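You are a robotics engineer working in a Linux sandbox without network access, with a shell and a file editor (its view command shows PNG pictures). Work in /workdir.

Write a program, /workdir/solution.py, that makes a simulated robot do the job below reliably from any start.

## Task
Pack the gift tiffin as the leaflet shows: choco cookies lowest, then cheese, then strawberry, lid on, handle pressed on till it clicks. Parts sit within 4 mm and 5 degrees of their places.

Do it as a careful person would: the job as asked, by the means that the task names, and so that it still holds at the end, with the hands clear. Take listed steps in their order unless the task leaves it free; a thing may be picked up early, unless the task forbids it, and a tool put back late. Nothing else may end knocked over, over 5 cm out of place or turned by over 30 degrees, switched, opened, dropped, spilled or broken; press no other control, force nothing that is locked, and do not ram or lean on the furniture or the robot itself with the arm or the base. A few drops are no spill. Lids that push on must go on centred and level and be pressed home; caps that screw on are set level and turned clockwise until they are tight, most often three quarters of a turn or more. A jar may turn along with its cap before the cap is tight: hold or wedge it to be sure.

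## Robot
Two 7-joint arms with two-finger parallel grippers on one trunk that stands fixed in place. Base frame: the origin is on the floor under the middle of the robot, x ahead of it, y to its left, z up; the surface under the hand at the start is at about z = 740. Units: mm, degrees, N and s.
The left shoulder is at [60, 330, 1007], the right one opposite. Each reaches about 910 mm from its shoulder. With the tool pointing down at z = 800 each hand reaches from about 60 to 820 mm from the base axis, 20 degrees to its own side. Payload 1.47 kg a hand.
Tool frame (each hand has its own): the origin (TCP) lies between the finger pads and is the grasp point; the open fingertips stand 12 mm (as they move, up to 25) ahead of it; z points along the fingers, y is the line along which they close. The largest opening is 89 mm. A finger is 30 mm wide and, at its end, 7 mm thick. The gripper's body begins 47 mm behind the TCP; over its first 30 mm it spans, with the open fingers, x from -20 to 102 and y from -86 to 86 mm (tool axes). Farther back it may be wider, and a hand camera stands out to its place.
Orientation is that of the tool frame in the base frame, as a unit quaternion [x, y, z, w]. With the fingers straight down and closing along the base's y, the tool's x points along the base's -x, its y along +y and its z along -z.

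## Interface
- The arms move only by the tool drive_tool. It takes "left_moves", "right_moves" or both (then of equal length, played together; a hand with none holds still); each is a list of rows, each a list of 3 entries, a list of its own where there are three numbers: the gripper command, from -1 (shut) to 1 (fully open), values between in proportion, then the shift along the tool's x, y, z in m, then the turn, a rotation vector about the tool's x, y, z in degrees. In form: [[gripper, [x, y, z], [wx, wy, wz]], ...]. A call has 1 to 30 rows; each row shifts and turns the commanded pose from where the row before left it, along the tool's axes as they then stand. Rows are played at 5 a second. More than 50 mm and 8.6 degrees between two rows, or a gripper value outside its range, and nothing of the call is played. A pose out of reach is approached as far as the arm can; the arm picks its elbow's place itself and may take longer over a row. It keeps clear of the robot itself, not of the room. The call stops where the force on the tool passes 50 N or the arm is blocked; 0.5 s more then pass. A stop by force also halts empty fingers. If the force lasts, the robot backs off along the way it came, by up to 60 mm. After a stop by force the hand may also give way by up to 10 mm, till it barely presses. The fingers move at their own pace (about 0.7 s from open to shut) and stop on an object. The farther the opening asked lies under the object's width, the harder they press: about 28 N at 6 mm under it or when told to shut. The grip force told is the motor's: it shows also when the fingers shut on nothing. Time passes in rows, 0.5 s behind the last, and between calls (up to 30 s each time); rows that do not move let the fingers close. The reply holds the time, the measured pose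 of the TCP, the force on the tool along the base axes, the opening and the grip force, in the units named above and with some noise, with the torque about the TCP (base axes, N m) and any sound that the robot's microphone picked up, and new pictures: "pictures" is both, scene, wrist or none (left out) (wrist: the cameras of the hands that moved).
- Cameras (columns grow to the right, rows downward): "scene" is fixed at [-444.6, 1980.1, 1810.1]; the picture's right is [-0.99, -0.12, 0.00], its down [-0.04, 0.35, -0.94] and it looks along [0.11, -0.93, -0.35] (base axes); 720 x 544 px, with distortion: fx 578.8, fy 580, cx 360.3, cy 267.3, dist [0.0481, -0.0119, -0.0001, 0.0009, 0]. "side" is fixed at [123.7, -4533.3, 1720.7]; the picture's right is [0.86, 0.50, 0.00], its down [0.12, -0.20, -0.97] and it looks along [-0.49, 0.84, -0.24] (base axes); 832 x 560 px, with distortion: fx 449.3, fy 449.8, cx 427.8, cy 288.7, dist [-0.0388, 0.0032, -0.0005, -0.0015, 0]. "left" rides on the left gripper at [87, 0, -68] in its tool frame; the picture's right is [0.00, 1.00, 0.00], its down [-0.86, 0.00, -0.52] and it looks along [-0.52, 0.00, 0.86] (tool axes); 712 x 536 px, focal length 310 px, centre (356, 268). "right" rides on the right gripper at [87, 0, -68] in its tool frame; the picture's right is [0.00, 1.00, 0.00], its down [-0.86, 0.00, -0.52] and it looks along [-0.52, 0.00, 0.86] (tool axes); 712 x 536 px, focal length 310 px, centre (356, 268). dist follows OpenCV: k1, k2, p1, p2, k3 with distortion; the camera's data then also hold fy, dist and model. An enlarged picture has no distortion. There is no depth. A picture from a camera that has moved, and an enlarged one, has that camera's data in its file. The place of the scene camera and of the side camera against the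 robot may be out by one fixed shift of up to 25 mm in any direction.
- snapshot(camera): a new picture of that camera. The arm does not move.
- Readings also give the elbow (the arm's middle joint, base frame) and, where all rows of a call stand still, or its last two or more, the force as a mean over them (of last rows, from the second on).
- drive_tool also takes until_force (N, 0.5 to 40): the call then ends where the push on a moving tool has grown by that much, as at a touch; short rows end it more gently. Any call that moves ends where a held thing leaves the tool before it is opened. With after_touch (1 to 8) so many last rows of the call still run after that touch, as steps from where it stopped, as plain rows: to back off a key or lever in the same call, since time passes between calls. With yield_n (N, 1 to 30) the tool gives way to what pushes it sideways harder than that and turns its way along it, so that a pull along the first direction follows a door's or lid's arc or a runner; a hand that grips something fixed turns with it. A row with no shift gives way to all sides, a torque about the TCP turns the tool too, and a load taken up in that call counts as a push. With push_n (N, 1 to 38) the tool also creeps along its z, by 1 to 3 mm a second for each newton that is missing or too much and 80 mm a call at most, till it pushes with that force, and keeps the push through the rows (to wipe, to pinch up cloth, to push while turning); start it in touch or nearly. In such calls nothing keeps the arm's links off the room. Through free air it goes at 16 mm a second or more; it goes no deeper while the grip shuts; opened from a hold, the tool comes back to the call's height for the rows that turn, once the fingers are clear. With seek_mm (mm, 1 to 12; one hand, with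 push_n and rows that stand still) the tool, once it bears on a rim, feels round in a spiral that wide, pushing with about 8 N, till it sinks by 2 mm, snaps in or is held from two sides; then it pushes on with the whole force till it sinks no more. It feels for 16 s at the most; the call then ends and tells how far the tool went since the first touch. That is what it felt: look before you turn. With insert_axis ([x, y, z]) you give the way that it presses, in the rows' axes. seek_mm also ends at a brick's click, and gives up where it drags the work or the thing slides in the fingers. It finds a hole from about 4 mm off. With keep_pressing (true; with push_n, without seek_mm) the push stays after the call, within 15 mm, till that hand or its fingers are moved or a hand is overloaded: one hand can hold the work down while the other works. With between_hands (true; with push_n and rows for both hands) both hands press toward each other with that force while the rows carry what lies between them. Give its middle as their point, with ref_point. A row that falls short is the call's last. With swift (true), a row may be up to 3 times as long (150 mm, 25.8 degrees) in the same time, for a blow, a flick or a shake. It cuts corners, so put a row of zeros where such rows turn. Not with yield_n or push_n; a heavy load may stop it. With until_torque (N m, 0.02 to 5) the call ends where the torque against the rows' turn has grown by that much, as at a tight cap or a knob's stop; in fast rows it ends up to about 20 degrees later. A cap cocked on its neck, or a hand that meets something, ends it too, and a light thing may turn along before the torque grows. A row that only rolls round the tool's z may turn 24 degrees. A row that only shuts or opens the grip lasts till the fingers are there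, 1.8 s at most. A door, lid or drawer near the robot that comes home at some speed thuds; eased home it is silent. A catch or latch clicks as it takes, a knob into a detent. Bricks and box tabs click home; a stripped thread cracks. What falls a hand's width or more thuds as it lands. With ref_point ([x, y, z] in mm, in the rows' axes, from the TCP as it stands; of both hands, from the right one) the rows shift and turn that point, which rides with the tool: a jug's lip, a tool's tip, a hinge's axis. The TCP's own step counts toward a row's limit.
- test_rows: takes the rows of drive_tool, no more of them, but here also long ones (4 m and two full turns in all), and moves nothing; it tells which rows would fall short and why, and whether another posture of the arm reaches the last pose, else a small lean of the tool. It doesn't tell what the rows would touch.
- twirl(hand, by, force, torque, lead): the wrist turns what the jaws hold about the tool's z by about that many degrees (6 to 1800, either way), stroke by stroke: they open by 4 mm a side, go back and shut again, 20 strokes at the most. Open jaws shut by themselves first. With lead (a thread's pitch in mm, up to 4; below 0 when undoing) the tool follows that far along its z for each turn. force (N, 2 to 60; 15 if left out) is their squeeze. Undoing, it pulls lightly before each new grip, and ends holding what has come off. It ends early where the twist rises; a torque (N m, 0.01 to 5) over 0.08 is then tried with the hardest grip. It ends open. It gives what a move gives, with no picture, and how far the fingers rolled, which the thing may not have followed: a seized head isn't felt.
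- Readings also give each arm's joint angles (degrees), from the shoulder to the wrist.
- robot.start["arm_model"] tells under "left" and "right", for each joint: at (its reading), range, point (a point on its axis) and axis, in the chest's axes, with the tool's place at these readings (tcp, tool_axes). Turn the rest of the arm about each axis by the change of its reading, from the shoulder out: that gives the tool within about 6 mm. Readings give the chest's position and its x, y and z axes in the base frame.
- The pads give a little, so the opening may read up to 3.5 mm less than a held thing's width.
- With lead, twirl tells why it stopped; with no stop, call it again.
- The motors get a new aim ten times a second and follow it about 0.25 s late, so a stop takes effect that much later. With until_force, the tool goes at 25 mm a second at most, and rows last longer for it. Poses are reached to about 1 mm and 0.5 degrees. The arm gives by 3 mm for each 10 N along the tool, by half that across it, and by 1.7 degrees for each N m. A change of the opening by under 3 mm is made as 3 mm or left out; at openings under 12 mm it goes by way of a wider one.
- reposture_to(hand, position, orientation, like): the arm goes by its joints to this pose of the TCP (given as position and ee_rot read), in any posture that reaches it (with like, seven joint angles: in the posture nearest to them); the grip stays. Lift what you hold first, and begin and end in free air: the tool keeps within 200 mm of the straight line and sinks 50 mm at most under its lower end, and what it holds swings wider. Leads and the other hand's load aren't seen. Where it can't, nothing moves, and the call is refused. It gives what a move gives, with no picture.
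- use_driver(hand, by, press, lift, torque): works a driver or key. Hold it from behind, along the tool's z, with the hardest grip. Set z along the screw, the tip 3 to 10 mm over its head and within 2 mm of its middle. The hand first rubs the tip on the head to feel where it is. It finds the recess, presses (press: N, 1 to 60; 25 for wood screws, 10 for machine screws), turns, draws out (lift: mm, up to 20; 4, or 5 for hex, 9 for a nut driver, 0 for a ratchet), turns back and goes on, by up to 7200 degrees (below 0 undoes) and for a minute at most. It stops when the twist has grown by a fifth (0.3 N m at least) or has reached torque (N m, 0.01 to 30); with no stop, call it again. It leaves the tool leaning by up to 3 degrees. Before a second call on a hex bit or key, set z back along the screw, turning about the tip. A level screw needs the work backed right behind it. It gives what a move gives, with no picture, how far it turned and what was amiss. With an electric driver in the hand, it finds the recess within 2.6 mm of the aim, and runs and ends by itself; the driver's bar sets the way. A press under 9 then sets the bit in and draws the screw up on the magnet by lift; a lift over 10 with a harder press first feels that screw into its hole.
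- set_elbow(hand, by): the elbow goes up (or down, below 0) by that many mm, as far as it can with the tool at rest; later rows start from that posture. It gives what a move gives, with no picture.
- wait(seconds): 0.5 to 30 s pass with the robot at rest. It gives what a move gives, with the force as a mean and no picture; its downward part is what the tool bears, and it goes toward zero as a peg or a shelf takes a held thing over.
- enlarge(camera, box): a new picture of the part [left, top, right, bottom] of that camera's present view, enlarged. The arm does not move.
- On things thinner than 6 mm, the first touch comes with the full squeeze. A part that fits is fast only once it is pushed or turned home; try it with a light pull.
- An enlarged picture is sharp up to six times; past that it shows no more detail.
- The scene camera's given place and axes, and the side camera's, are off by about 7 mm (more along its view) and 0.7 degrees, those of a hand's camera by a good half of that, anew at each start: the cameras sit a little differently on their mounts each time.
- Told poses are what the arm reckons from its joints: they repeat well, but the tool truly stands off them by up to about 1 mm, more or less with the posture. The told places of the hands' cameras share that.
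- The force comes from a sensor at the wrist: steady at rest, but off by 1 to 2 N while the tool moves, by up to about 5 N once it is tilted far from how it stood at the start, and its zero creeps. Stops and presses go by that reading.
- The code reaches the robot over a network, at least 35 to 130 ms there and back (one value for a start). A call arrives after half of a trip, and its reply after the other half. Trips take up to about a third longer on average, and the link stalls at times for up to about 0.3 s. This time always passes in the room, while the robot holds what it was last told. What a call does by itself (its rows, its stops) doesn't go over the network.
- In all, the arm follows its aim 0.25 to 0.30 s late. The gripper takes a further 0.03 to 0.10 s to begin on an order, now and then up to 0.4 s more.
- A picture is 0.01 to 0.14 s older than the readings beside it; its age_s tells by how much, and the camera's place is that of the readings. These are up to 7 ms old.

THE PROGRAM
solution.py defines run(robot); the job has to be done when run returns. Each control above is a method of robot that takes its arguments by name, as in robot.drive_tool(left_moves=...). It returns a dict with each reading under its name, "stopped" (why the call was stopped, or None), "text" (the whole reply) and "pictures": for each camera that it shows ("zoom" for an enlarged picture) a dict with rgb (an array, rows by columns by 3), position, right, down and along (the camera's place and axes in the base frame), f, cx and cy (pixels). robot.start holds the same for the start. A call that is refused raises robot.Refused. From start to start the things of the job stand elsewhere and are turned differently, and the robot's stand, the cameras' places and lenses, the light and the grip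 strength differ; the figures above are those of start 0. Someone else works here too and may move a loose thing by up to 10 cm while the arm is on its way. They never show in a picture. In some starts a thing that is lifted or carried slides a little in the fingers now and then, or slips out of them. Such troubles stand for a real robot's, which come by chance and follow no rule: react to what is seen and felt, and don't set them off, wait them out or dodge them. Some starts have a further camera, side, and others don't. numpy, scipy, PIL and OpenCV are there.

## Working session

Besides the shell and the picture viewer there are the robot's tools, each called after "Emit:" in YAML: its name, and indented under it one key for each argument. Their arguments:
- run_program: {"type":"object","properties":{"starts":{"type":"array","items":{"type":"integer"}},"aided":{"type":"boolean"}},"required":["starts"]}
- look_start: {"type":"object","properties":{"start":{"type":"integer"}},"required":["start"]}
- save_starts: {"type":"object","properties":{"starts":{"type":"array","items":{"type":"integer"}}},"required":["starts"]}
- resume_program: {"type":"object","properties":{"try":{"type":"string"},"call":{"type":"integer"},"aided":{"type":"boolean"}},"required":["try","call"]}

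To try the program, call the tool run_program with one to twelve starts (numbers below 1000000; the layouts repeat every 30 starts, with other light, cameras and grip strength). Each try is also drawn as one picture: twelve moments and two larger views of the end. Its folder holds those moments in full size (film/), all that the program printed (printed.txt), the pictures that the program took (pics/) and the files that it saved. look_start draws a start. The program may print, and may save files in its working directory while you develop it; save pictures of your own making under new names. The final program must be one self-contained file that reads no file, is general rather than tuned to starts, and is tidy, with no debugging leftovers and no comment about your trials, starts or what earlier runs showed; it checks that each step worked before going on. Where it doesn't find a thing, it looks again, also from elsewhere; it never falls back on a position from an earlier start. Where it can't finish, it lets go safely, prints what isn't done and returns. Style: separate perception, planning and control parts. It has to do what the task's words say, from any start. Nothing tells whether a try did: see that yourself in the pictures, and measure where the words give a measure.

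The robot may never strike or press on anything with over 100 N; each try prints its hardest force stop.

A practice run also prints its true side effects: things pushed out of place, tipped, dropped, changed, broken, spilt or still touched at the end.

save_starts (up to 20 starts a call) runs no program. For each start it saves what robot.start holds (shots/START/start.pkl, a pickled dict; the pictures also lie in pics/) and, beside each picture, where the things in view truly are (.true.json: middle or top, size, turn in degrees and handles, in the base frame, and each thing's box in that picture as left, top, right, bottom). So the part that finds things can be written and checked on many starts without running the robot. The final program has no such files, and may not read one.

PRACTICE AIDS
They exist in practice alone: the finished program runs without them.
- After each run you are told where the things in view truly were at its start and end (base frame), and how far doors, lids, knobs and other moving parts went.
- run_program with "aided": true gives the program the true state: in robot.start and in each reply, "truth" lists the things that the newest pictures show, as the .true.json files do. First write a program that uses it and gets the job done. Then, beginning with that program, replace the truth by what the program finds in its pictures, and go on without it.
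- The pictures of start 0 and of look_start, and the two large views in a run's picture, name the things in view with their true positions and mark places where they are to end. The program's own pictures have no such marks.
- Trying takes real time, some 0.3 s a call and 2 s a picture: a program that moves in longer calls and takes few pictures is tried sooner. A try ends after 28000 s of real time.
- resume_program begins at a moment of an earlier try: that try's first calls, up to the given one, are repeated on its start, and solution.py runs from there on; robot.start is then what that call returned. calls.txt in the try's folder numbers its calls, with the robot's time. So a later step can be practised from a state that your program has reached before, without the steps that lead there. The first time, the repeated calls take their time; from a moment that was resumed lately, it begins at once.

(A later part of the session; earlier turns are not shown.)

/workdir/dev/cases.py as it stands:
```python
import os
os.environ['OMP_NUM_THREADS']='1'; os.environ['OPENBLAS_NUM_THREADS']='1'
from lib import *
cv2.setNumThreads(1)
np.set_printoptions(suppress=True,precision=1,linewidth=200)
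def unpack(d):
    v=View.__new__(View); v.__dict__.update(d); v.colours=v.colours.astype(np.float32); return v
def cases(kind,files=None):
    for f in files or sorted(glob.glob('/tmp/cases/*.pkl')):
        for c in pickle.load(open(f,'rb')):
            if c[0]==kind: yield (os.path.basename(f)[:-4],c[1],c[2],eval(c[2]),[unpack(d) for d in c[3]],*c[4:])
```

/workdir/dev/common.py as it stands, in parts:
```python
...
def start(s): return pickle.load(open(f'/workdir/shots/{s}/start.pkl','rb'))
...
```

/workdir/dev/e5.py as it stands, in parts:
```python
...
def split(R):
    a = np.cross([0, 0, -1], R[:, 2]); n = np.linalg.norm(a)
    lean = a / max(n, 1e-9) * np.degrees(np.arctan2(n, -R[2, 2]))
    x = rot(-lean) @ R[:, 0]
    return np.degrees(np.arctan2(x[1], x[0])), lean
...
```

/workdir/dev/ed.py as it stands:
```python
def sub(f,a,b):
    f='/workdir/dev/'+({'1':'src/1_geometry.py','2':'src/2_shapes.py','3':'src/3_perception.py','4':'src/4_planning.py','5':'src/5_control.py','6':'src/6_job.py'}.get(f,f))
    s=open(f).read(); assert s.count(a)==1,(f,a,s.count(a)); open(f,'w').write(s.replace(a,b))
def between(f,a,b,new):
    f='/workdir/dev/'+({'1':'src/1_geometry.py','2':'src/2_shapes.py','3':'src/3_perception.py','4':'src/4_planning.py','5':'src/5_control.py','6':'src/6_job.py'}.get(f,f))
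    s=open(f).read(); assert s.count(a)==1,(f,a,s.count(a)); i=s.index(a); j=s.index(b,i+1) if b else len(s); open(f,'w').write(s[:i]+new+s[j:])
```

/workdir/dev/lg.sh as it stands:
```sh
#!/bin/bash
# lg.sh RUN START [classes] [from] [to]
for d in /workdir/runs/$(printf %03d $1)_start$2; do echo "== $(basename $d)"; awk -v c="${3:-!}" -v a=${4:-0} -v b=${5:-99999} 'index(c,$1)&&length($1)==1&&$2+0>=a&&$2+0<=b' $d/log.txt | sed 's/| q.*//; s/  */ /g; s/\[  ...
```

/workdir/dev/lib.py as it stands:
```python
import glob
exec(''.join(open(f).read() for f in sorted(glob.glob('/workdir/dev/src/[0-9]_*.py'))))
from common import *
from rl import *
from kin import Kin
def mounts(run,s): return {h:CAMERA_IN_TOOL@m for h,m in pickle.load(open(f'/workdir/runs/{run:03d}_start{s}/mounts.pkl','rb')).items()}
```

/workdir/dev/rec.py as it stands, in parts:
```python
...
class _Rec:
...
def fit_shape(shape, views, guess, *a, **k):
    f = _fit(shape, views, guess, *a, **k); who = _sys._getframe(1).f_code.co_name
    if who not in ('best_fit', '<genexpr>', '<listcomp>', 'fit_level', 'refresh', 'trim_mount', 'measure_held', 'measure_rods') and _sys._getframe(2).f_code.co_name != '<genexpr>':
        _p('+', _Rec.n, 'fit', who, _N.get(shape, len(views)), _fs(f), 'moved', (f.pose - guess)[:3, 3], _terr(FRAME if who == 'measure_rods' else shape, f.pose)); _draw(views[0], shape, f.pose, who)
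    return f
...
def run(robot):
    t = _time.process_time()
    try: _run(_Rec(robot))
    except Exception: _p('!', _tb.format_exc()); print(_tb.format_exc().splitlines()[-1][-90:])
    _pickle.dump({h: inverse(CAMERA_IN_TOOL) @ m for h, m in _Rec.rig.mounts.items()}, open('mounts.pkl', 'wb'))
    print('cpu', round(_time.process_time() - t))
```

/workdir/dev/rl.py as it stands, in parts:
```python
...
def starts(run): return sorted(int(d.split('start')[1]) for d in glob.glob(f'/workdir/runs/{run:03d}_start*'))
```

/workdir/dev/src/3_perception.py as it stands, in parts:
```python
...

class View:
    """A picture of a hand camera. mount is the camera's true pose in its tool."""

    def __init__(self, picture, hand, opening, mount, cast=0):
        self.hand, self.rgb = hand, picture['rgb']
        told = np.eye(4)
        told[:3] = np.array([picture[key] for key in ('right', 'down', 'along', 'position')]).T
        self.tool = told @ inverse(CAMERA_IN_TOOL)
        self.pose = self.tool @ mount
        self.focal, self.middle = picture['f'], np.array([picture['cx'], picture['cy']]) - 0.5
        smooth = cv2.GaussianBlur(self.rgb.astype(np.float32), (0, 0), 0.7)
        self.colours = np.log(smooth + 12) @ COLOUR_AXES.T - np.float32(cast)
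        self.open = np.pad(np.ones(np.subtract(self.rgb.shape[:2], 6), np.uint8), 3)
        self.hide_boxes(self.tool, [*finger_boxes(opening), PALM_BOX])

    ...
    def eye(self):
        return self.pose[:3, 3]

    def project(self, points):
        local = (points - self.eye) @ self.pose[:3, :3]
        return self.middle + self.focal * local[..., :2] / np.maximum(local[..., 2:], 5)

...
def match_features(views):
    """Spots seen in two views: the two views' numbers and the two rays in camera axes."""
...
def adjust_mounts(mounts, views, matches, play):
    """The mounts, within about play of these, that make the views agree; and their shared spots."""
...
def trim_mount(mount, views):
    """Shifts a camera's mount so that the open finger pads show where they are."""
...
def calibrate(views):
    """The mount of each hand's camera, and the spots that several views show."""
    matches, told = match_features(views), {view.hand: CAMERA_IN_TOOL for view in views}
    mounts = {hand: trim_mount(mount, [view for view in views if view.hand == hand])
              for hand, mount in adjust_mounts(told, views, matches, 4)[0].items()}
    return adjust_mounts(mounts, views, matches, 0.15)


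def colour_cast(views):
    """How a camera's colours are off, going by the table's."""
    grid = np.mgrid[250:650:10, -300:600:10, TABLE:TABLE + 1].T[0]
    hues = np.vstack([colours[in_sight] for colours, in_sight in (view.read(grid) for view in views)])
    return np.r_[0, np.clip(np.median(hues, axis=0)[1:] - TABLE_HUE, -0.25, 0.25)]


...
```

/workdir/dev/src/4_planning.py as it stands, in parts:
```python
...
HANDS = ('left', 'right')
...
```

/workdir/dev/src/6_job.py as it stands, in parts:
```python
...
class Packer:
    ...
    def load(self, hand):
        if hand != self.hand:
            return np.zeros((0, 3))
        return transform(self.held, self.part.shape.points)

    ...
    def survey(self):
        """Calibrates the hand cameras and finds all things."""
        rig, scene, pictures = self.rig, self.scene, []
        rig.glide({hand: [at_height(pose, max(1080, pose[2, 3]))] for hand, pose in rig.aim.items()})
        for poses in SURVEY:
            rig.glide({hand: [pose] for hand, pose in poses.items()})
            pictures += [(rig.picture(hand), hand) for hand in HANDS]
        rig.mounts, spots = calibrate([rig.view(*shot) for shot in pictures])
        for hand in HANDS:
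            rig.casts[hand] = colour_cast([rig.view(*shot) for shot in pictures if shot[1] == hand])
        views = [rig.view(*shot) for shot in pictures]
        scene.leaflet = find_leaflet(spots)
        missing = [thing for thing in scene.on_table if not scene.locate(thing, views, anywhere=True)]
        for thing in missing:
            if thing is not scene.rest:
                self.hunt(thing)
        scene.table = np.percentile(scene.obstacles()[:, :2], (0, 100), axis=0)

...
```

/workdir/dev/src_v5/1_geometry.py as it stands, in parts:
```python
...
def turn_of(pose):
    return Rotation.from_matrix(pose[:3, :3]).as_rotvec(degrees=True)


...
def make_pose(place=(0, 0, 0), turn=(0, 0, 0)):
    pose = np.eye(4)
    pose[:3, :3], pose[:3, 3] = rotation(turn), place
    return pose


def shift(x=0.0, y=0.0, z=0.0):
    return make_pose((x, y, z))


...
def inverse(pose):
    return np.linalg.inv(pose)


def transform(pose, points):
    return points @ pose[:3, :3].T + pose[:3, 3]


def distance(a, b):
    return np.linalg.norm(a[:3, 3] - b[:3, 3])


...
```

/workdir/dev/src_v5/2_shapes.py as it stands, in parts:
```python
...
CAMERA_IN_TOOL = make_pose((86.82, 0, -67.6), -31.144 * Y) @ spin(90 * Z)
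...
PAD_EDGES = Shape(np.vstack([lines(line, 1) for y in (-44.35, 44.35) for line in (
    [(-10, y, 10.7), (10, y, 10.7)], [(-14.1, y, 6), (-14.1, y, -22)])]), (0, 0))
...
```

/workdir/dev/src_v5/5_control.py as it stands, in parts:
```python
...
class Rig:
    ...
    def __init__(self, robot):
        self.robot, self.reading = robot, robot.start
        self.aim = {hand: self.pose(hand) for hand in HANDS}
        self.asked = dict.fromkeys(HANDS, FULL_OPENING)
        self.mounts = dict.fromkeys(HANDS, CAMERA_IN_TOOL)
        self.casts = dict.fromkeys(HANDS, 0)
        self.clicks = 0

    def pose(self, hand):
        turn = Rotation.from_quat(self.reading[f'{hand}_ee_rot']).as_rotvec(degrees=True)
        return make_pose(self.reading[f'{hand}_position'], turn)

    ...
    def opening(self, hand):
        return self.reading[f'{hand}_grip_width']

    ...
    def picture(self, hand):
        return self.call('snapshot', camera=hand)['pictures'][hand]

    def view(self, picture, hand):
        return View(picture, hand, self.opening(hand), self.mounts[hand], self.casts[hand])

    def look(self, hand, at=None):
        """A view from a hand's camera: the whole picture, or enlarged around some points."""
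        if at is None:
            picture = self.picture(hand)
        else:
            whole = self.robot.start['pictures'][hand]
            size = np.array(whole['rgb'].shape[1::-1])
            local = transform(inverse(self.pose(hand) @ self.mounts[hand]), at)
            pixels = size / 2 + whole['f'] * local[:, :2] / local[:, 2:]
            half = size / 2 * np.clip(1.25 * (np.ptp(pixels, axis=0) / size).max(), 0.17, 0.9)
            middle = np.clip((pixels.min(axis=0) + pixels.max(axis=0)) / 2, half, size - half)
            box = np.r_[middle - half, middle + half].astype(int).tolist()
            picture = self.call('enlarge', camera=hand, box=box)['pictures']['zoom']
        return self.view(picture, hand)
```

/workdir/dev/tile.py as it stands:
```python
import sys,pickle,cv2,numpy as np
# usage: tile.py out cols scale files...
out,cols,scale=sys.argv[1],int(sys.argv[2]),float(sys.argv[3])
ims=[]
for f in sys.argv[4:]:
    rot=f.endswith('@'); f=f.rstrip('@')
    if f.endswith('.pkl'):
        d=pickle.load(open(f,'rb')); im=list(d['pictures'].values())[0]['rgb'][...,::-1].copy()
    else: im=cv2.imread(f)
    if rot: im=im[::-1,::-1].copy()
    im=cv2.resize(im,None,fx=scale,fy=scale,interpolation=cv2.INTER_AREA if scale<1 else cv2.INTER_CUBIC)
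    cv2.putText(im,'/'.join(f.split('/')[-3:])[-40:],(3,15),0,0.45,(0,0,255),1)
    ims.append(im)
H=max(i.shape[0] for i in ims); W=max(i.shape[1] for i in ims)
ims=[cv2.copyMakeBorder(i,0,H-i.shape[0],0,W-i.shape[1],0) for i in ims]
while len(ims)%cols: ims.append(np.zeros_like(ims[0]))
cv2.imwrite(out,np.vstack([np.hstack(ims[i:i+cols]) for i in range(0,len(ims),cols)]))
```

```bash
cd /workdir/dev; ./lg.sh 27 103 '!>+' 215 290 | cut -c1-170
```

```text
== 027_start103
+ 218 fit fit_rods 2 0.76 0.76 vis 1.00 hue 0.81 moved [0.9 0.3 0.] 
+ 218 fit fit_rods 2 0.69 0.69 vis 1.00 hue 0.80 moved [-0.2 -0. 0.] 
+ 218 fit fit_rods 2 0.68 0.68 vis 1.00 hue 0.77 moved [0.6 -0.4 0.] 
+ 218 fit fit_rods 2 0.68 0.68 vis 1.00 hue 0.80 moved [0.8 0.5 0.] 
+ 218 fit fit_rods 2 0.66 0.66 vis 1.00 hue 0.81 moved [0.6 -0.3 0.] 
+ 218 fit fit_rods 2 0.73 0.73 vis 1.00 hue 0.79 moved [-0.7 0.2 0.] 
+ 218 fit fit_rods 2 0.75 0.75 vis 1.00 hue 0.73 moved [0.1 0. 0.] 
+ 218 fit fit_rods 2 0.65 0.65 vis 1.00 hue 0.79 moved [-0.6 0.3 0.] 
+ 218 fit fit_rods 2 0.77 0.77 vis 1.00 hue 0.73 moved [0.2 -0. 0.] 
+ 218 fit fit_rods 2 0.66 0.66 vis 1.00 hue 0.81 moved [-0.1 0.4 0.] 
+ 218 fit fit_rods 2 0.69 0.69 vis 1.00 hue 0.71 moved [-0.8 0.6 0.] 
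+ 218 fit fit_rods 2 0.72 0.72 vis 1.00 hue 0.67 moved [-1.4 -0. -0.] 
+ 218 fit fit_rods 2 0.91 0.91 vis 1.00 hue 0.75 moved [0.1 0.1 0.] 
+ 218 fit fit_rods 2 0.77 0.77 vis 1.00 hue 0.73 moved [-1.6 0.1 -0.] 
+ 218 fit fit_rods 2 0.66 0.66 vis 1.00 hue 0.74 moved [-0.6 -0.2 0.] 
+ 218 fit fit_rods 2 0.52 0.52 vis 1.00 hue 0.74 moved [-0.3 -0.7 0.] 
+ 218 fit fit_rods 2 0.80 0.80 vis 1.00 hue 0.76 moved [-0.2 0.3 0.] 
+ 218 fit fit_rods 2 0.87 0.87 vis 1.00 hue 0.70 moved [-1.6 0.1 -0.] 
+ 218 fit fit_rods 2 0.79 0.79 vis 1.00 hue 0.73 moved [-0.5 -0.1 0.] 
+ 218 fit fit_rods 2 0.68 0.68 vis 1.00 hue 0.71 moved [1.3 -0.1 -0.] 
+ 218 fit fit_rods 2 0.70 0.70 vis 1.00 hue 0.74 moved [-0.3 0.4 0.] 
+ 218 fit fit_rods 2 0.70 0.70 vis 1.00 hue 0.75 moved [-0.4 -0.6 0.] 
+ 218 fit fit_rods 2 0.64 0.64 vis 1.00 hue 0.76 moved [-0.8 0.1 0.] 
+ 218 fit fit_rods 2 0.58 0.58 vis 1.00 hue 0.79 moved [0.9 0.2 0.] 
+ 218 fit fit_rods 2 0.68 0.68 vis 1.00 hue 0.71 moved [-0.6 -0. 0.] 
+ 218 fit fit_rods 2 0.68 0.68 vis 1.00 hue 0.78 moved [1. -0.1 0.] 
+ 218 fit fit_rods 2 0.57 0.57 vis 1.00 hue 0.85 moved [-0.3 -0.3 0.] 
+ 218 fit fit_rods 2 0.62 0.62 vis 1.00 hue 0.78 moved [1.3 -0.3 -0.] 
+ 218 fit fit_rods 2 0.72 0.72 vis 1.00 hue 0.76 moved [0.8 0.6 0.] 
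+ 218 fit fit_rods 2 0.72 0.72 vis 1.00 hue 0.76 moved [0.8 -0.3 0.] 
+ 218 fit fit_rods 2 0.68 0.68 vis 1.00 hue 0.78 moved [-0.8 0. 0.] 
+ 218 fit fit_rods 2 0.82 0.82 vis 1.00 hue 0.76 moved [0.7 -0.1 0.] 
+ 218 fit fit_rods 2 0.83 0.83 vis 1.00 hue 0.72 moved [0.8 0.5 0.] 
+ 218 fit fit_rods 2 0.83 0.83 vis 1.00 hue 0.72 moved [0.8 -0.4 0.] 
+ 218 fit fit_rods 2 0.72 0.72 vis 1.00 hue 0.76 moved [-1.1 -0.3 0.] 
+ 218 fit fit_rods 2 0.63 0.63 vis 1.00 hue 0.75 moved [0.8 -0.1 0.] 
+ 218 fit fit_rods 2 0.95 0.95 vis 1.00 hue 0.45 moved [0.2 0.8 0.] 
+ 218 fit fit_rods 2 0.95 0.95 vis 1.00 hue 0.47 moved [0.1 -0.2 0.] 
+ 218 fit fit_rods 2 0.83 0.83 vis 1.00 hue 0.72 moved [-1.1 -0.4 -0.] 
+ 218 fit fit_rods 2 0.66 0.66 vis 1.00 hue 0.76 moved [0.6 -0.4 0.] 
+ 218 fit fit_rods 2 0.75 0.75 vis 1.00 hue 0.72 moved [0.1 0.6 0.] 
+ 218 fit fit_rods 2 0.76 0.76 vis 1.00 hue 0.72 moved [0.1 -0.3 0.] 
+ 218 fit fit_rods 2 0.95 0.95 vis 1.00 hue 0.51 moved [-1.8 -0.1 -0.] 
+ 218 fit fit_rods 2 0.81 0.81 vis 1.00 hue 0.68 moved [-0.1 -0.1 0.] 
+ 218 fit fit_rods 2 0.64 0.64 vis 1.00 hue 0.82 moved [0.2 0.4 0.] 
+ 218 fit fit_rods 2 0.74 0.74 vis 1.00 hue 0.81 moved [-0.6 -0.1 0.] 
+ 218 fit fit_rods 2 0.78 0.78 vis 1.00 hue 0.75 moved [-0. 0.8 0.] 
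+ 218 fit fit_rods 2 0.78 0.78 vis 1.00 hue 0.75 moved [-0.1 -0.2 0.] 
+ 218 fit fit_rods 2 0.74 0.74 vis 1.00 hue 0.83 moved [-0.8 0.8 0.] 
+ 218 fit fit_rods 2 0.74 0.74 vis 1.00 hue 0.83 moved [-0.8 -0.2 0.] 
+ 218 fit measure_rods 2 0.91 0.91 vis 1.00 hue 0.75 moved [0.1 -0.1 0.] ERR [-0.6 -0.7 0.5] yaw -0.0 tilt 0.0/0
+ 218 best locate_in_seat lid 0.97 0.93 vis 1.00 hue 0.10 moved [-0.8 0.2 1.3] tilt 0.3 ERR [-0.4 -0.5 0.8] yaw 0.0 tilt 0.3/0
> 218 pick handle right
+ 221 fit follow carrying 0.79 0.85 vis 1.00 hue 0.05 moved [0.8 -0.4 -0.2] ERR [-0.2 -1. 0.1] yaw 0.2 tilt 104.9/106
+ 223 fit follow carrying 0.79 0.86 vis 1.00 hue 0.03 moved [0.1 0.7 -0.8] ERR [-0.1 -0.2 -0.4] yaw 0.3 tilt 105.5/106
+ 227 held carrying 0.90 0.87 vis 0.60 hue 0.08 slid [-0.3 -0. -0.8] [-1.2 -0.4 0.] ERR [-0.5 0.5 -0.1] yaw 0.2 tilt 104.3/103
> 227 hand_over
! 228 t523 drive r n30 [450.4 -103.2 837.8] e [-11.8 8.7 -106.8] 103.8 F [0.2 0.1 0.8] w 0.0 22.9 LEFT-TOOL 
! 228 TROUBLE stopped in row 14 (right hand): the held thing left the tool; the commanded pose is now the measured one
> 228 recover handle
+ 229 t524 wait l n0 [380.4 559.4 1099.8] e [0.3 -0.5 -0.1] 0.3 F [0.1 0.4 -0.3] w 34.4 0.0 
! 231 hunt handle
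+ 233 t535 repos r n0 [450.2 -103.2 1059.9] e [-0. -0.1 -0.3] 0.1 F [0.3 -0.2 1.] w 30.1 0.1 
! 238 locate handle True hunt [427.1 -66.7 749.8] moved 91 ERR [-0.6 0. -0.2] yaw -0.5 tilt 85.2/88
> 238 pick handle right
+ 240 fit follow carrying 0.80 0.78 vis 1.00 hue 0.03 moved [0. -0.2 0.1] ERR [-0.6 -0.4 -0.] yaw -0.1 tilt 85.5/88
+ 242 fit follow carrying 0.73 0.84 vis 1.00 hue 0.02 moved [0.9 0.1 -0.1] ERR [0.3 -0.3 0.] yaw -0.0 tilt 85.7/88
! 245 t563 drive r n8 [435.3 -39. 820.4] e [0.7 -0.2 -19.2] 0.2 F [0.5 -0.3 0.6] w 0.0 22.9 LEFT-TOOL 
! 245 TROUBLE stopped in row 5 (right hand): the held thing left the tool; the commanded pose is now the measured one
> 245 recover handle
+ 246 t564 wait l n0 [380.4 559.4 1099.8] e [0.3 -0.5 -0.1] 0.3 F [0.1 0.4 -0.3] w 34.4 0.0 
! 248 hunt handle
! 252 locate handle True hunt [425.2 -64.7 750.3] moved 51 ERR [-0.4 0.4 3.7] yaw -0.3 tilt 93.2/88
> 252 pick handle right
+ 254 fit follow carrying 0.80 0.69 vis 1.00 hue 0.03 moved [-0.1 0.7 -0.7] ERR [-0.5 1.1 2.9] yaw -0.3 tilt 93.1/88
+ 256 fit follow carrying 0.73 0.73 vis 1.00 hue 0.01 moved [-0.4 -1. -0.3] ERR [-0.8 0.7 2.4] yaw -1.8 tilt 92.5/88
! 260 held carrying 0.96 0.86 vis 0.45 hue 0.10 slid [-0.3 0. 1.] [-5.6 4.8 0.4] ERR [-0.1 0.5 -1.] yaw -0.7 tilt 87.1/88
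> 260 hand_over
! 261 t603 drive r n18 [410.5 -83. 1020.7] e [3.2 6.3 -6.] 11.7 F [0.5 -0.3 1.1] w 0.0 22.6 LEFT-TOOL heard: thud 
! 261 TROUBLE stopped in row 15 (right hand): the held thing left the tool; the commanded pose is now the measured one
> 261 recover handle
+ 262 t604 wait l n0 [380.4 559.4 1099.8] e [0.3 -0.5 -0.1] 0.3 F [0.3 0.4 -0.1] w 34.4 0.1 
! 263 hunt handle
! 267 locate handle True hunt [602.6 -70.6 762.9] moved 288 ERR [-0.5 -0.3 0.5] yaw -0.3 tilt 81.9/82
> 267 pick handle right
+ 269 fit follow carrying 0.83 0.83 vis 1.00 hue 0.05 moved [0.4 -0.2 0.1] ERR [-0.1 -0.5 0.7] yaw -0.3 tilt 82.0/82
+ 271 fit follow carrying 0.79 0.90 vis 1.00 hue 0.03 moved [0.3 -0. -0.3] ERR [0.2 -0.4 0.5] yaw -0.1 tilt 82.4/82
+ 275 held carrying 0.90 0.88 vis 0.65 hue 0.11 slid [0. 0. 0.8] [-0.2 -0.2 -0.] ERR [-0.1 -0.3 -0.2] yaw -0.1 tilt 82.2/82
> 275 hand_over
+ 279 held carrying 0.88 0.87 vis 0.65 hue 0.06 slid [-0.4 0. 0.3] [-0.1 0.3 0.] ERR [0. 0.1 -0.5] yaw 0.0 tilt 48.3/48
> 287 seat
```

```bash
cd /workdir/dev; sed -i "s/'measure_held', 'measure_rods') and/'measure_held', 'fit_rods') and/" rec.py; sed -i '/fit fit_rods/d' /workdir/runs/027*/log.txt; rm -rf /tmp/cases
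cat > t_cal.py <<'E'
from cases import *
from multiprocessing import Pool
np.set_printoptions(precision=2)
def survey_views(run,s):
    V=[]; w={}
    with open(f'/workdir/runs/{run:03d}_start{s}/rec.pkl','rb') as f:
        while len(V)<10:
            n,k,r=pickle.load(f)
            if n=='snapshot': h=k['camera']; V.append(View(r['pictures'][h],h,88.8,CAMERA_IN_TOOL))
    return V
def show(m): d=m@inverse(CAMERA_IN_TOOL); return (m-CAMERA_IN_TOOL)[:3,3],turn_of(d)
if __name__=='__main__':
    V=survey_views(27,90); M=match_features(V); told={h:CAMERA_IN_TOOL for h in HANDS}
    A,sp=adjust_mounts(told,V,M,4); B,sp2=calibrate(V)
    tz=lambda sp: np.median(sp[np.abs(sp[:,2]-740)<8,2])
    print(len(M[0]),tz(sp),tz(sp2))
    for h in HANDS:
        print(h,*show(A[h]),*show(B[h]))
        vs=[copy(v) for v in V if v.hand==h]
        for v in vs: v.pose,v.open=A[h],np.ones_like(v.open)
        fits=[fit_shape(PAD_EDGES,vs,shift(*g),(3,3,3,0,0,0),reach=3) for g in itertools.product((-4,0,4),repeat=3)]
        seen=[]
        for f in sorted(fits,key=lambda f:-f.main):
            if all(distance(f.pose,p)>0.5 for p in seen) and len(seen)<5: seen.append(f.pose); print('   ',f.pose[:3,3],'%.2f'%f.main)
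        if h=='left':
            ims=[]
            for v in vs[:4]:
                im=(255*(v.rgb/255.)**0.45).astype(np.uint8); im=cv2.resize(im,None,fx=3,fy=3,interpolation=cv2.INTER_CUBIC)
                for u in v.project(transform(seen[0],PAD_EDGES.points))[::2]: cv2.circle(im,tuple(((u+0.5)*3-0.5).round().astype(int)),1,(255,0,0),-1)
                ims.append(np.hstack([im[720:1200,480:800],im[720:1200,1300:1620]]))
            cv2.imwrite('/tmp/a.png',np.vstack([np.hstack(ims[:2]),np.hstack(ims[2:])])[...,::-1])
E
python t_cal.py
```

```text
852 740.396704529741 739.9166227408577
left [-8.96 -1.14 -4.83] [ 0.42 -0.11  0.3 ] [-5.35 -2.6  -1.15] [ 0.17 -0.4   0.35]
    [-3.52  1.1  -3.49] 0.98
    [ 2.2   3.68 -8.53] 0.83
    [ 3.   -2.02 -8.67] 0.82
    [ 0.78  3.07 -7.4 ] 0.81
    [ 0.3  -0.66 -0.52] 0.74
right [-2.9   5.78 -2.28] [ 0.4  -0.11 -0.16] [-2.27  5.62 -3.48] [ 0.32 -0.15 -0.11]
    [-0.65  0.12  1.45] 0.98
    [ 6.79 -2.81 -4.79] 0.74
    [ 6.2  -2.56 -4.21] 0.73
    [ 5.15 -2.15 -3.38] 0.73
    [ 5.03  3.   -3.27] 0.72
```

View /tmp/a.png

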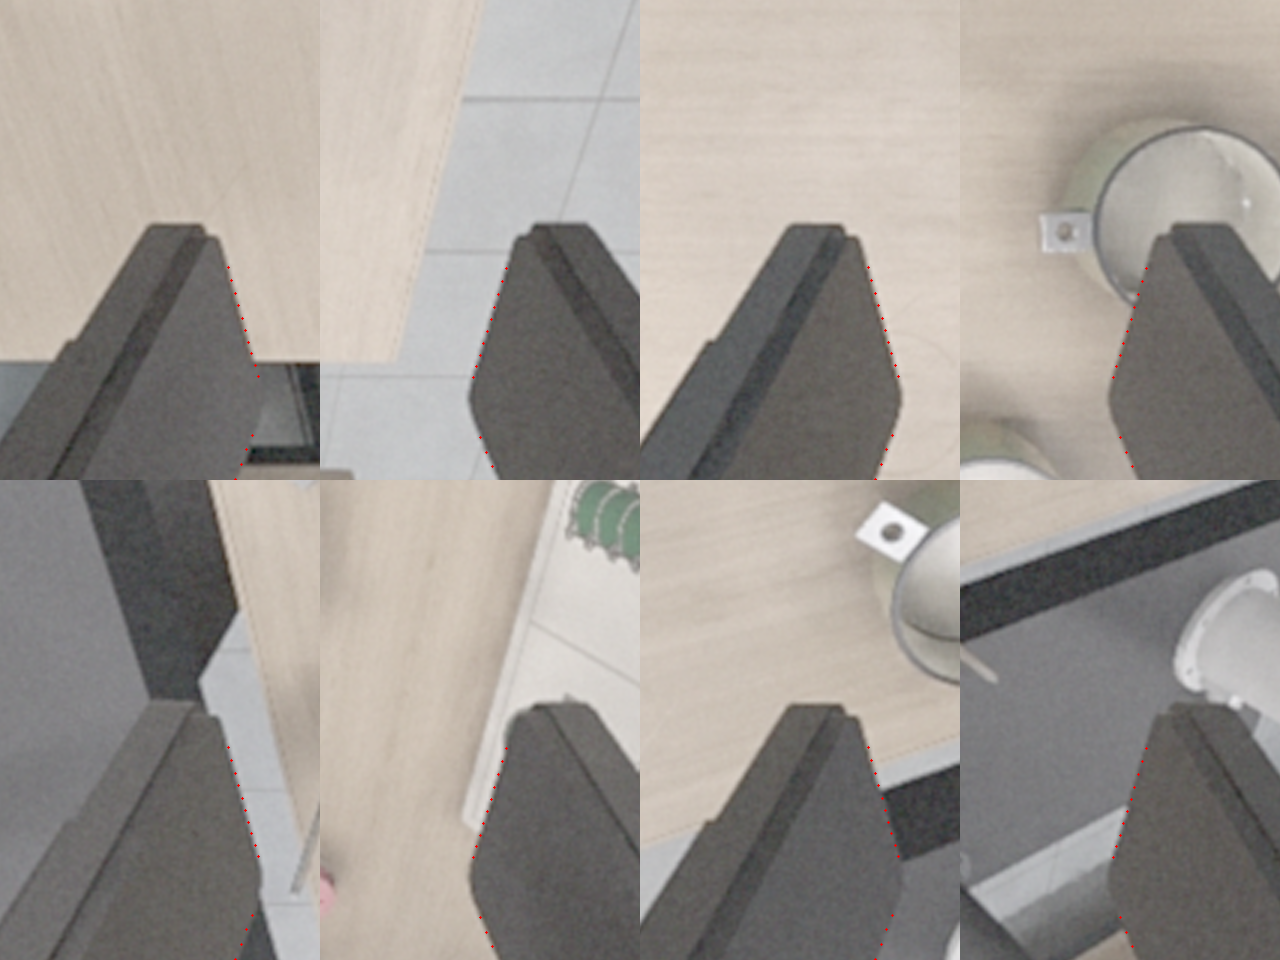

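```bash
cd /workdir/dev; cat > t_cal2.py <<'E'
from t_cal import *
import re
np.set_printoptions(precision=1)
def one(a):
    run,s=a
    V=survey_views(run,s); M=match_features(V); told={h:CAMERA_IN_TOOL for h in HANDS}
    A,sp=adjust_mounts(told,V,M,4); B=mounts(run,s)
    rot={}
    with open(f'/workdir/runs/{run:03d}_start{s}/rec.pkl','rb') as f:
        for n in itertools.count():
            try: _,k,r=pickle.load(f)
            except EOFError: break
            if isinstance(r,dict) and 'left_ee_rot' in r: cur=Rotation.from_quat(r['left_ee_rot']).as_matrix()
            if k.get('camera')=='left': rot[n]=cur
    E={'held':[],'far':[]}
    for l in open(f'/workdir/runs/{run:03d}_start{s}/log.txt'):
        m=re.match(r'. (\d+) (held (enamel|lid)|fit follow (enamel|lid)).*ERR \[(.*?)\]',l)
        if m and int(m[1]) in rot: E['held' if m[3] else 'far'].append(np.array(m[5].split(),float)@rot[int(m[1])])
    e={k:np.mean(np.clip(v,-5,5),axis=0) for k,v in E.items()}
    print(run,s,len(M[0]),'final',show(B['left'])[0],'bundle-final',(A['left']-B['left'])[:3,3],'held err',e['held'],'far err',e['far'][:2],flush=True)
    return (run,s),e
with Pool(2) as p: pickle.dump(dict(p.map(one,[(27,s) for s in starts(27)]+[(25,s) for s in starts(25) if s not in starts(27)],1)),open('calerr.pkl','wb'))
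E
python t_cal2.py
```

```text
27 93 1109 final [-0.5  0.6  1.1] bundle-final [ 0.2 -0.4 -0.1] held err [-0.4  0.4 -0.7] far err [-0.1  0.6]
27 90 852 final [-5.3 -2.6 -1.1] bundle-final [-3.6  1.5 -3.7] held err [ 1.7 -0.2  1.7] far err [ 1.9 -0.2]
27 99 955 final [-6.5  2.2  4.9] bundle-final [0.1 0.1 0.2] held err [-0.4 -0.  -0.3] far err [-0.1  0.2]
27 98 1232 final [-7.  -3.1  4.4] bundle-final [ 0.7 -2.2 -0.3] held err [-0.5  0.3 -0.2] far err [-0.6  0.2]
27 100 1164 final [ 2.1 -3.5 -0.6] bundle-final [-0.6  1.3 -1.2] held err [-0.5  0.3 -0.6] far err [0.2 0.4]
27 101 1116 final [ 1.1 -2.7 -0.8] bundle-final [-0.7  0.3 -0.9] held err [-0.7  0.2 -0.3] far err [-1.  -0.5]
27 102 958 final [-4.5 -1.   5.2] bundle-final [ 0.1 -0.6 -0.8] held err [-0.5  0.1 -0.8] far err [-0.4  0. ]
27 103 1012 final [-5.4  0.3  9.6] bundle-final [ 0.5 -0.3 -0.6] held err [-0.6  0.6 -0.5] far err [-0.9  0.4]
27 104 914 final [-6.3 -2.9 11.7] bundle-final [-0.2 -0.2 -1.4] held err [-0.2  0.4 -1.1] far err [-0.3  0. ]
27 105 851 final [ 1.2  2.5 -4.4] bundle-final [ 0.5 -1.2 -0.2] held err [-0.4  0.1 -0.2] far err [-0.4 -0. ]
27 106 1043 final [-5.1 -2.6  1.7] bundle-final [ 0.2 -0.  -0.7] held err [-0.3 -0.1 -0.5] far err [-0.7 -0.1]
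27 107 869 final [1.3 3.3 0.2] bundle-final [-0.  -0.6 -0.2] held err [-0.1 -0.  -0.4] far err [-0.4  0.8]
25 88 1152 final [-1.5 -1.1  0.4] bundle-final [ 0.1  0.1 -0.3] held err [-0.4  0.   0.1] far err [-0.3 -0. ]
25 89 1027 final [ 6.4 -1.7 -2.6] bundle-final [ 0.3 -0.1  0.4] held err [-0.6  0.6 -0.5] far err [-0.1  0.2]
25 91 1029 final [-4.9 -0.2  2.3] bundle-final [ 1.1 -0.9  0.9] held err [-1.   0.  -0.3] far err [-1.3  0.2]
25 92 1305 final [-6.5  3.2  7.9] bundle-final [ 1.1 -1.3  0.6] held err [-0.4  0.2 -0.6] far err [-0.1  0. ]
25 94 945 final [-5.9  2.8  3.7] bundle-final [ 0.4 -0.3 -0.3] held err [-0.1  0.2 -1.1] far err [-0.2 -0.5]
25 95 931 final [4.6 2.9 1. ] bundle-final [ 0.1  0.  -0.3] held err [-0.7  0.6 -0.8] far err [-0.5  0.7]
25 96 946 final [ 3.  -2.5 -2.3] bundle-final [ 0.2 -0.2 -0.4] held err [-0.5  0.2 -0.5] far err [-0.5 -0.1]
25 97 989 final [ 7.  -3.6 -6.3] bundle-final [ 0.1  0.5 -1. ] held err [-1.1  0.2  0. ] far err [-0.6 -0. ]
```

```bash
cd /workdir/dev; cat > t_cal3.py <<'E'
from t_cal import *
np.set_printoptions(precision=1)
for run,s in ((27,90),):
    B=mounts(run,s); R=load(run,s)
    for n,(name,k,r) in enumerate(R[:130]):
        if isinstance(r,dict) and 'left_grip_width' in r: w=r['left_grip_width']; last=r
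        if name=='snapshot' and k['camera']=='left' and w>88:
            v=View(r['pictures']['left'],'left',w,B['left']); m=trim_mount(B['left'],[v])
            T=make_pose(last['left_position'],Rotation.from_quat(last['left_ee_rot']).as_rotvec(degrees=True))
            print(n,w,(m-B['left'])[:3,3],'tool from picture',(inverse(T)@v.tool)[:3,3],turn_of(inverse(T)@v.tool),r['pictures']['left']['f'],r['pictures']['left']['cx'],r['pictures']['left']['cy'])
E
python t_cal3.py; ./lg.sh 27 90 '+' 0 330 | grep TOUCH | cut -c1-90; ./lg.sh 27 99 '+' 0 330 | grep TOUCH | cut -c1-90; d=/workdir/runs/027_start90; python tile.py /tmp/a.png 2 0.9 $d/o033_held0.jpg $d/o057_held0.jpg $d/o053_follow.jpg $d/o305_held0.jpg
```

```text
4 88.9 [0.1 0.1 0.3] tool from picture [2.6 0.1 2. ] [ 0.  -0.2 -0.1] 309.6 356.0 268.0
7 88.9 [0.1 0.2 0.3] tool from picture [ 3.  -0.2  2. ] [ 0.2 -0.1  0.1] 309.6 356.0 268.0
10 88.9 [0.2 0.1 0.3] tool from picture [3.1 0.3 2.4] [0.  0.1 0.1] 309.6 356.0 268.0
13 88.9 [0.4 0.1 0. ] tool from picture [ 3.1 -0.1  1.9] [ 0.2 -0.  -0. ] 309.6 356.0 268.0
16 88.9 [0.2 0.2 0.1] tool from picture [ 3.  -0.2  1.9] [ 0.2 -0.1  0. ] 309.6 356.0 268.0
27 88.9 [0.1 0.1 0.2] tool from picture [2.8 0.3 1.7] [ 0.1 -0.1 -0. ] 309.6 356.0 268.0
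51 88.9 [0.3 0.2 0. ] tool from picture [ 2.8 -0.1  1.9] [-0.  -0.2  0. ] 309.6 356.0 268.0
75 88.9 [0.5 0.2 0. ] tool from picture [3.3 0.1 2.1] [ 0.1  0.1 -0. ] 309.6 356.0 268.0
99 88.9 [ 0.7  0.1 -0.4] tool from picture [ 2.9 -0.2  1.8] [ 0.1  0.1 -0.1] 309.6 356.0 268.0
127 88.9 [ 0.6  0.1 -0.4] tool from picture [ 2.9 -0.1  2.1] [0.2 0.1 0.1] 309.6 356.0 268.0
+ 42 t99 drive l n17 [359.7 107.4 788.4] e [-1. 1.3 7.6] 0.4 F [0.1 -0.1 0.6] w 5.2 26.1 T
+ 65 t154 drive l n21 [356.2 149.7 782.3] e [0.3 -0.1 7.2] 0.3 F [0. 0.3 0.3] w 53.9 7.6 T
+ 90 t209 drive l n17 [352.5 194.7 829.2] e [-0.8 0.2 7.5] 0.4 F [0. 0.3 0.9] w 5.2 26.8 T
+ 118 t273 drive l n17 [361.3 109.8 825.7] e [-0.7 1.6 7.8] 0.3 F [-0.2 0.2 0.3] w 5.2 26.
+ 146 t335 drive l n17 [363.1 109.5 825.7] e [-0.4 -1.2 7.9] 0.1 F [-0.1 0.6 0.9] w 5.2 26
+ 177 t402 drive l n17 [365.2 109.5 826.1] e [-0.4 -0.9 7.6] 0.2 F [-0.3 0. 1.4] w 5.2 26.
+ 200 t454 drive l n21 [360.8 151.6 824.1] e [0.9 -0.5 7.2] 0.3 F [-0.4 0.2 0.7] w 53.5 8.
+ 231 t518 drive l n17 [351.9 197. 871.6] e [0.1 -0.5 7.3] 0.3 F [-0.4 0.2 1.1] w 5.2 26.5
+ 262 t581 drive l n17 [369.3 111.5 868.8] e [1.1 -0.7 7.4] 0.3 F [-0.3 0.1 0.4] w 5.2 26.
+ 286 t632 drive l n21 [361.4 153.9 864.6] e [-0.2 -0.6 8.6] 0.2 F [-0.6 0.3 1.3] w 52.8 6
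+ 312 t683 drive l n19 [362.5 153.2 911.1] e [1.1 0.4 6.7] 0.1 F [-0.5 -0.1 0.9] w 20.6 28
+ 57 t135 drive l n17 [390. 142.9 797.1] e [2. -0.9 11.5] 0.4 F [0. 0.4 0.3] w 5.3 26.4 TO
+ 93 t219 drive l n21 [430.3 128.4 781.] e [0.1 0.1 6.8] 0.1 F [0.2 0.2 0.3] w 53.1 7.7 TO
+ 118 t276 drive l n17 [472.4 117.1 834.4] e [-0.1 -0.5 10.2] 0.3 F [-0.3 0.4 0.6] w 5.3 2
+ 144 t337 drive l n21 [430.7 127.1 823.6] e [1.5 0.1 7.4] 0.3 F [0.5 -0.3 0.4] w 53.6 8.1
+ 176 t402 drive l n17 [472.1 115.2 871.9] e [0.7 0.8 7.6] 0.2 F [0.6 0.4 0.5] w 5.3 26.6 
+ 202 t460 drive l n21 [431.1 128.2 865.9] e [1.3 0.2 7.1] 0.3 F [0.2 0.3 0.6] w 53.1 7.0 
+ 225 t510 drive l n19 [429.3 128.7 911.] e [0.3 0.2 7.] 0.3 F [0.4 0.3 1.] w 20.7 27.9 TO
+ 277 t614 drive l n25 [430.8 117.9 958.5] e [0.9 -0.1 7.2] 0.3 F [0.4 0.2 1.2] w 17.7 28.
```

View /tmp/a.png

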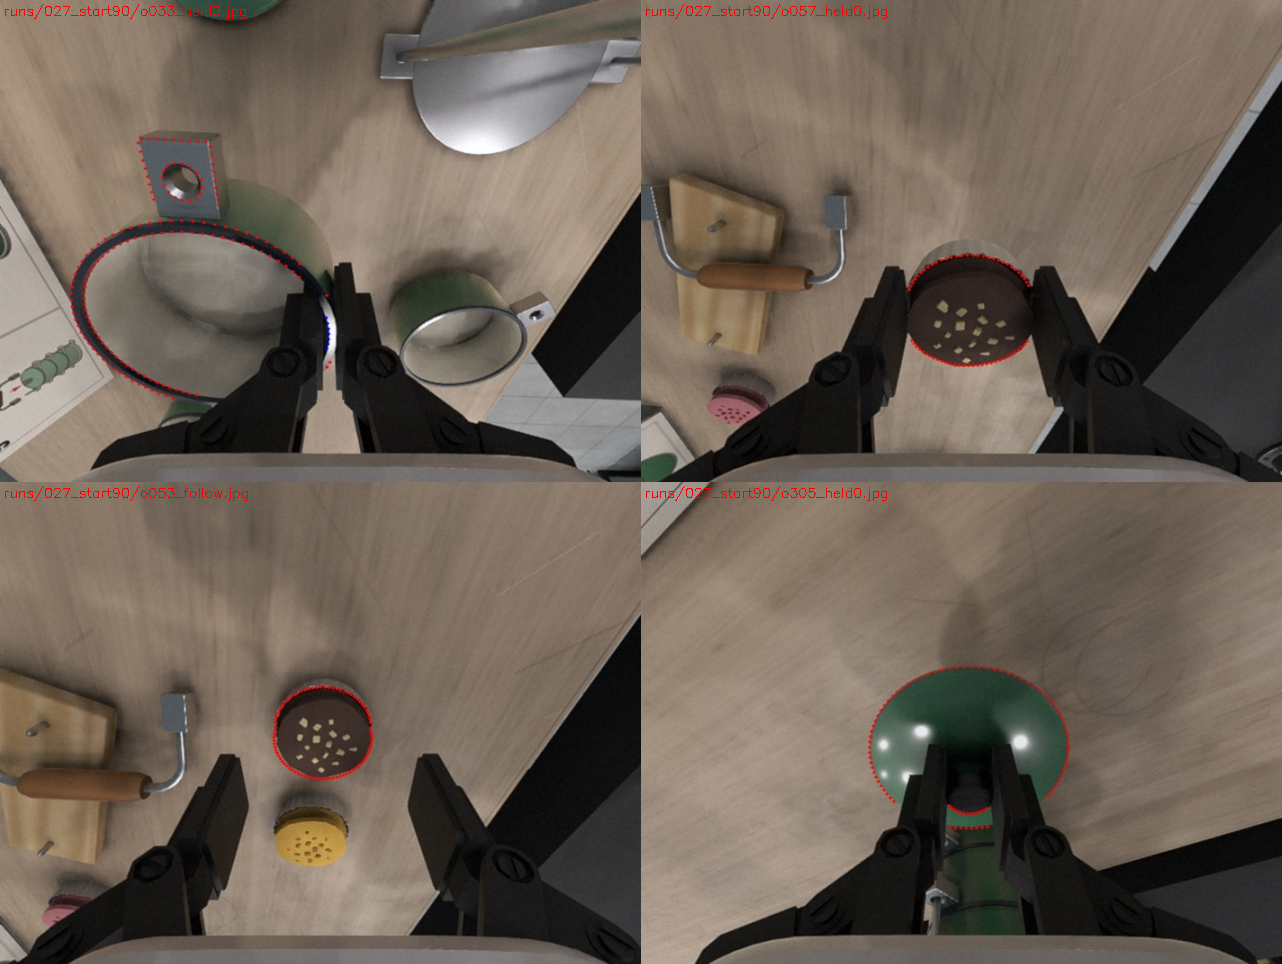

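```bash
cd /workdir/dev; cat > t_cal4.py <<'E'
from cases import *
S={}
for f in glob.glob('/workdir/runs/*/rec.pkl'):
    s=int(f.split('start')[1].split('/')[0])
    if s in S: continue
    try: r=pickle.load(open(f,'rb'))[2]
    except Exception: continue
    S[s]=r
    for p in r['pictures'].values(): p['rgb']=p['rgb'].shape
for f in glob.glob('/workdir/shots/*/start.pkl'):
    r=pickle.load(open(f,'rb')); S[int(f.split('/')[-2])]=r
    for p in r['pictures'].values(): p['rgb']=p['rgb'].shape
A=[]
for s,r in sorted(S.items()):
    for h in HANDS:
        if h not in r['pictures']: continue
        p=r['pictures'][h]; told=np.eye(4); told[:3]=np.array([p[k] for k in ('right','down','along','position')]).T
        T=make_pose(r[h+'_position'],Rotation.from_quat(r[h+'_ee_rot']).as_rotvec(degrees=True)); m=inverse(T)@told
        row=np.r_[(m-CAMERA_IN_TOOL)[:3,3],turn_of(m@inverse(CAMERA_IN_TOOL)),p['f'],p['cx'],p['cy'],p['rgb'][:2]]; A.append(row)
        if np.abs(row[:3]).max()>0.9 or np.abs(row[3:6]).max()>0.4: print(s,h,row)
A=np.array(A); np.set_printoptions(precision=2); print(len(S),np.median(A,0),A.std(0),np.median(np.abs(A[:,:6]),0)*1.48,sep='\n')
E
python t_cal4.py
```

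```text
90 left [  2.9   0.4   1.7  -0.2  -0.   -0.  309.6 356.  268.  536.  712. ]
108
[  0.04   0.    -0.1   -0.01   0.01   0.01 309.6  356.   268.   536.   712.  ]
[0.33 0.26 0.28 0.06 0.06 0.06 0.   0.   0.   0.   0.  ]
[0.33 0.3  0.3  0.06 0.05 0.06]
```

```bash
cd /workdir/dev; python - <<'E'
from cases import *
np.set_printoptions(precision=4)
R=load(27,102)
print(R[4][2].keys(),{k:v for k,v in R[4][2]['pictures']['left'].items() if k!='rgb'})
A=[]
for n,(name,k,r) in enumerate(R):
    if isinstance(r,dict) and 'left_grip_width' in r: last=r
    if k.get('camera')=='left':
        p=list(r['pictures'].values())[0]; told=np.eye(4); told[:3]=np.array([p[k] for k in ('right','down','along','position')]).T
        T=make_pose(last['left_position'],Rotation.from_quat(last['left_ee_rot']).as_rotvec(degrees=True)); m=inverse(T)@told
        A.append(np.r_[(m-CAMERA_IN_TOOL)[:3,3],turn_of(m@inverse(CAMERA_IN_TOOL))])
print(np.mean(A,0),np.std(A,0),np.abs(A).max(0))
E
```

```text
dict_keys(['stopped', 'text', 'taken', 'truth', 'pictures']) {'position': array([ 430.3,  362.5, 1167.2]), 'right': array([-1.    , -0.0021, -0.0021]), 'down': array([-0.0028,  0.8551,  0.5185]), 'along': array([ 0.0007,  0.5185, -0.8551]), 'f': 309.6, 'cx': 356.0, 'cy': 268.0, 'age_s': 0.039}
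[-0.1797  0.2259  0.0984  0.0344  0.0243  0.0163] [0.1223 0.2036 0.1663 0.0515 0.0637 0.0326] [0.3937 0.7324 0.5031 0.1618 0.1259 0.0985]
```

```bash
cd /workdir/dev; python - <<'E'
from ed import *
between('3','class View:','        self.focal, self.middle','''def told_pose(picture):
    pose = np.eye(4)
    pose[:3] = np.array([picture[key] for key in ('right', 'down', 'along', 'position')]).T
    return pose


@dataclass
class Camera:
    """A hand's camera: its pose in the tool as told and as calibrated, and its colour cast."""
    hand: str
    told: np.ndarray
    mount: np.ndarray
    cast: tuple = (0, 0, 0)


class View:
    """A picture of a hand camera, taken with the fingers at some opening."""

    def __init__(self, picture, camera, opening):
        self.hand, self.rgb = camera.hand, picture['rgb']
        self.tool = told_pose(picture) @ inverse(camera.told)
        self.pose = self.tool @ camera.mount
''')
sub('3','np.float32(cast)','np.float32(camera.cast)')
sub('5','''        self.mounts = dict.fromkeys(HANDS, CAMERA_IN_TOOL)
        self.casts = dict.fromkeys(HANDS, 0)
        self.clicks = 0
''','''        self.cameras, self.clicks = {}, 0
        for hand in HANDS:
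            told = inverse(self.pose(hand)) @ told_pose(robot.start['pictures'][hand])
            self.cameras[hand] = Camera(hand, told, mount=CAMERA_IN_TOOL)
''')
sub('5','View(picture, hand, self.opening(hand), self.mounts[hand], self.casts[hand])','View(picture, self.cameras[hand], self.opening(hand))')
sub('5','self.pose(hand) @ self.mounts[hand]','self.pose(hand) @ self.cameras[hand].mount')
sub('6','''        rig.mounts, spots = calibrate([rig.view(*shot) for shot in pictures])
        for hand in HANDS:
            rig.casts[hand] = colour_cast([rig.view(*shot) for shot in pictures if shot[1] == hand])
''','''        mounts, spots = calibrate([rig.view(*shot) for shot in pictures])
        for hand, camera in rig.cameras.items():
            camera.mount = mounts[hand]
            camera.cast = colour_cast([rig.view(*shot) for shot in pictures if shot[1] == hand])
''')
sub('rec.py','inverse(CAMERA_IN_TOOL) @ m for h, m in _Rec.rig.mounts.items()','inverse(CAMERA_IN_TOOL) @ m.mount for h, m in _Rec.rig.cameras.items()')
E
for p in "98 153 160" "100 233 241" "103 31 37" "107 93 100"; do set -- $p; awk -v a=$2 -v b=$3 '$2+0>=a&&$2+0<=b' /workdir/runs/027_start$1/log.txt | grep -v 'fit\|TROUBLE' | sed 's/ e \[.*| q/ q/; s/  */ /g' | cut -c1-130; echo; done; grep -c 'repos . n0' /workdir/runs/027*/log.txt | cut -d: -f2 | xargs
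```

```text
. 153 t360 drive l n26 [556.1 268.5 952.5] q [-107 -18 107 111 20 64 54] el 1280
. 154 t361 drive l n5 [ 555.6 268.1 1059.6] q [-103 -14 102 97 14 80 58] el 1289
! 155 reposture_to REFUSED it found no way there; nothing moved
. 156 t363 drive l n5 [555.8 268.9 952.8] q [-107 -19 107 111 20 65 53] el 1280
. 157 t364 drive l n3 [556. 268.1 945.9] q [-108 -19 108 111 20 64 53] el 1278
+ 158 held strawberry 0.88 0.93 vis 0.38 hue 0.03 slid [-0.5 -0. 0.8] [0. 0. 0.] ERR [-0.3 0.1 -0.4] yaw 0.0 tilt 0.0/0
. 159 t366 drive l n3 [555.7 268.8 942.9] q [-108 -20 108 112 21 64 53] el 1278
. 160 t368 drive l n11 [556. 268.9 900. ] q [-111 -24 112 115 26 58 49] el 1267

+ 233 held carrying 0.88 0.81 vis 0.65 hue 0.05 slid [ 1. -0. 0.9] [-0. -0.4 -0. ] ERR [-0.5 0. -0.3] yaw 0.5 tilt 87.0/87
> 233 hand_over
. 234 t507 drive r n24 [ 463.4 -111.1 1027. ] q [-109 29 134 137 4 39 -137] el 1281
. 235 t508 drive r n3 [ 463.4 -111.3 1059.8] q [-109 30 136 133 2 44 -134] el 1279
! 236 reposture_to REFUSED it found no way there; nothing moved
. 237 t509 drive r n3 [ 463.7 -111.7 1027. ] q [-109 29 134 137 4 39 -137] el 1281
. 238 t513 drive l n17 [ 457.1 -23.4 1057.1] q [ 26 6 -5 108 57 77 -21] el 1292
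+ 239 held carrying 0.87 0.85 vis 0.65 hue 0.05 slid [-0.3 0. 0.5] [0.4 0. 0. ] ERR [ 0.4 -0.2 -0.4] yaw -0.1 tilt 53.7/54
. 240 t515 drive l n3 [ 450.5 -38.1 1045.9] q [ 27 7 -4 109 58 74 -21] el 1292
. 240 t515 drive r n3 [ 463.7 -111.4 1027. ] q [-109 29 134 137 4 39 -137] el 1281
. 241 t518 drive l n15 [ 435.7 -75.2 1017.4] q [ 30 9 -1 111 61 68 -22] el 1288

. 31 t83 drive l n16 [545.1 240. 965.2] q [-100 -15 105 111 16 66 -5] el 1286
. 32 t84 drive l n5 [ 544.3 239.8 1060.3] q [-96 -11 100 98 11 80 -1] el 1293
! 33 reposture_to REFUSED it found no way there; nothing moved
. 34 t86 drive l n5 [545.3 240.3 965. ] q [-100 -15 105 111 16 65 -4] el 1286
. 35 t88 drive l n3 [545.2 239.7 958. ] q [-101 -16 105 112 17 64 -5] el 1285
+ 36 held enamel tin 0.74 0.91 vis 0.64 hue 0.04 slid [ 0.2 -0. 0.1] [-0. 0. -0.2] ERR [-0.8 -1.2 0. ] yaw 0.5 tilt 0.3/0
. 37 t89 drive l n3 [545.3 240.1 954.5] q [-102 -17 106 112 18 65 -6] el 1283

. 93 t231 drive l n30 [555.7 52.7 964.1] q [ 161 -33 -117 91 -31 75 -49] el 1239
. 94 t232 drive l n2 [554.5 51.8 964.8] q [ 161 -33 -117 91 -31 75 -50] el 1239
. 95 t234 drive l n5 [ 554.4 52.1 1059.6] q [ 165 -31 -116 77 -28 89 -52] el 1246
! 96 reposture_to REFUSED it found no way there; nothing moved
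. 97 t235 drive l n5 [554.2 52.5 964.9] q [ 162 -33 -118 91 -30 75 -50] el 1240
. 98 t236 drive l n3 [553.5 51.3 957.8] q [ 162 -33 -118 92 -31 74 -50] el 1239
+ 99 held enamel tin 0.70 0.87 vis 0.65 hue 0.03 slid [0.1 0. 0.3] [0. 0.1 0.2] ERR [0.1 0. 2.1] yaw 0.7 tilt 0.0/1
. 100 t238 drive l n3 [553.8 52.2 954.5] q [ 162 -33 -118 93 -31 73 -49] el 1239

8 4 1 7 6 5 1 4 4 4 2 6
```

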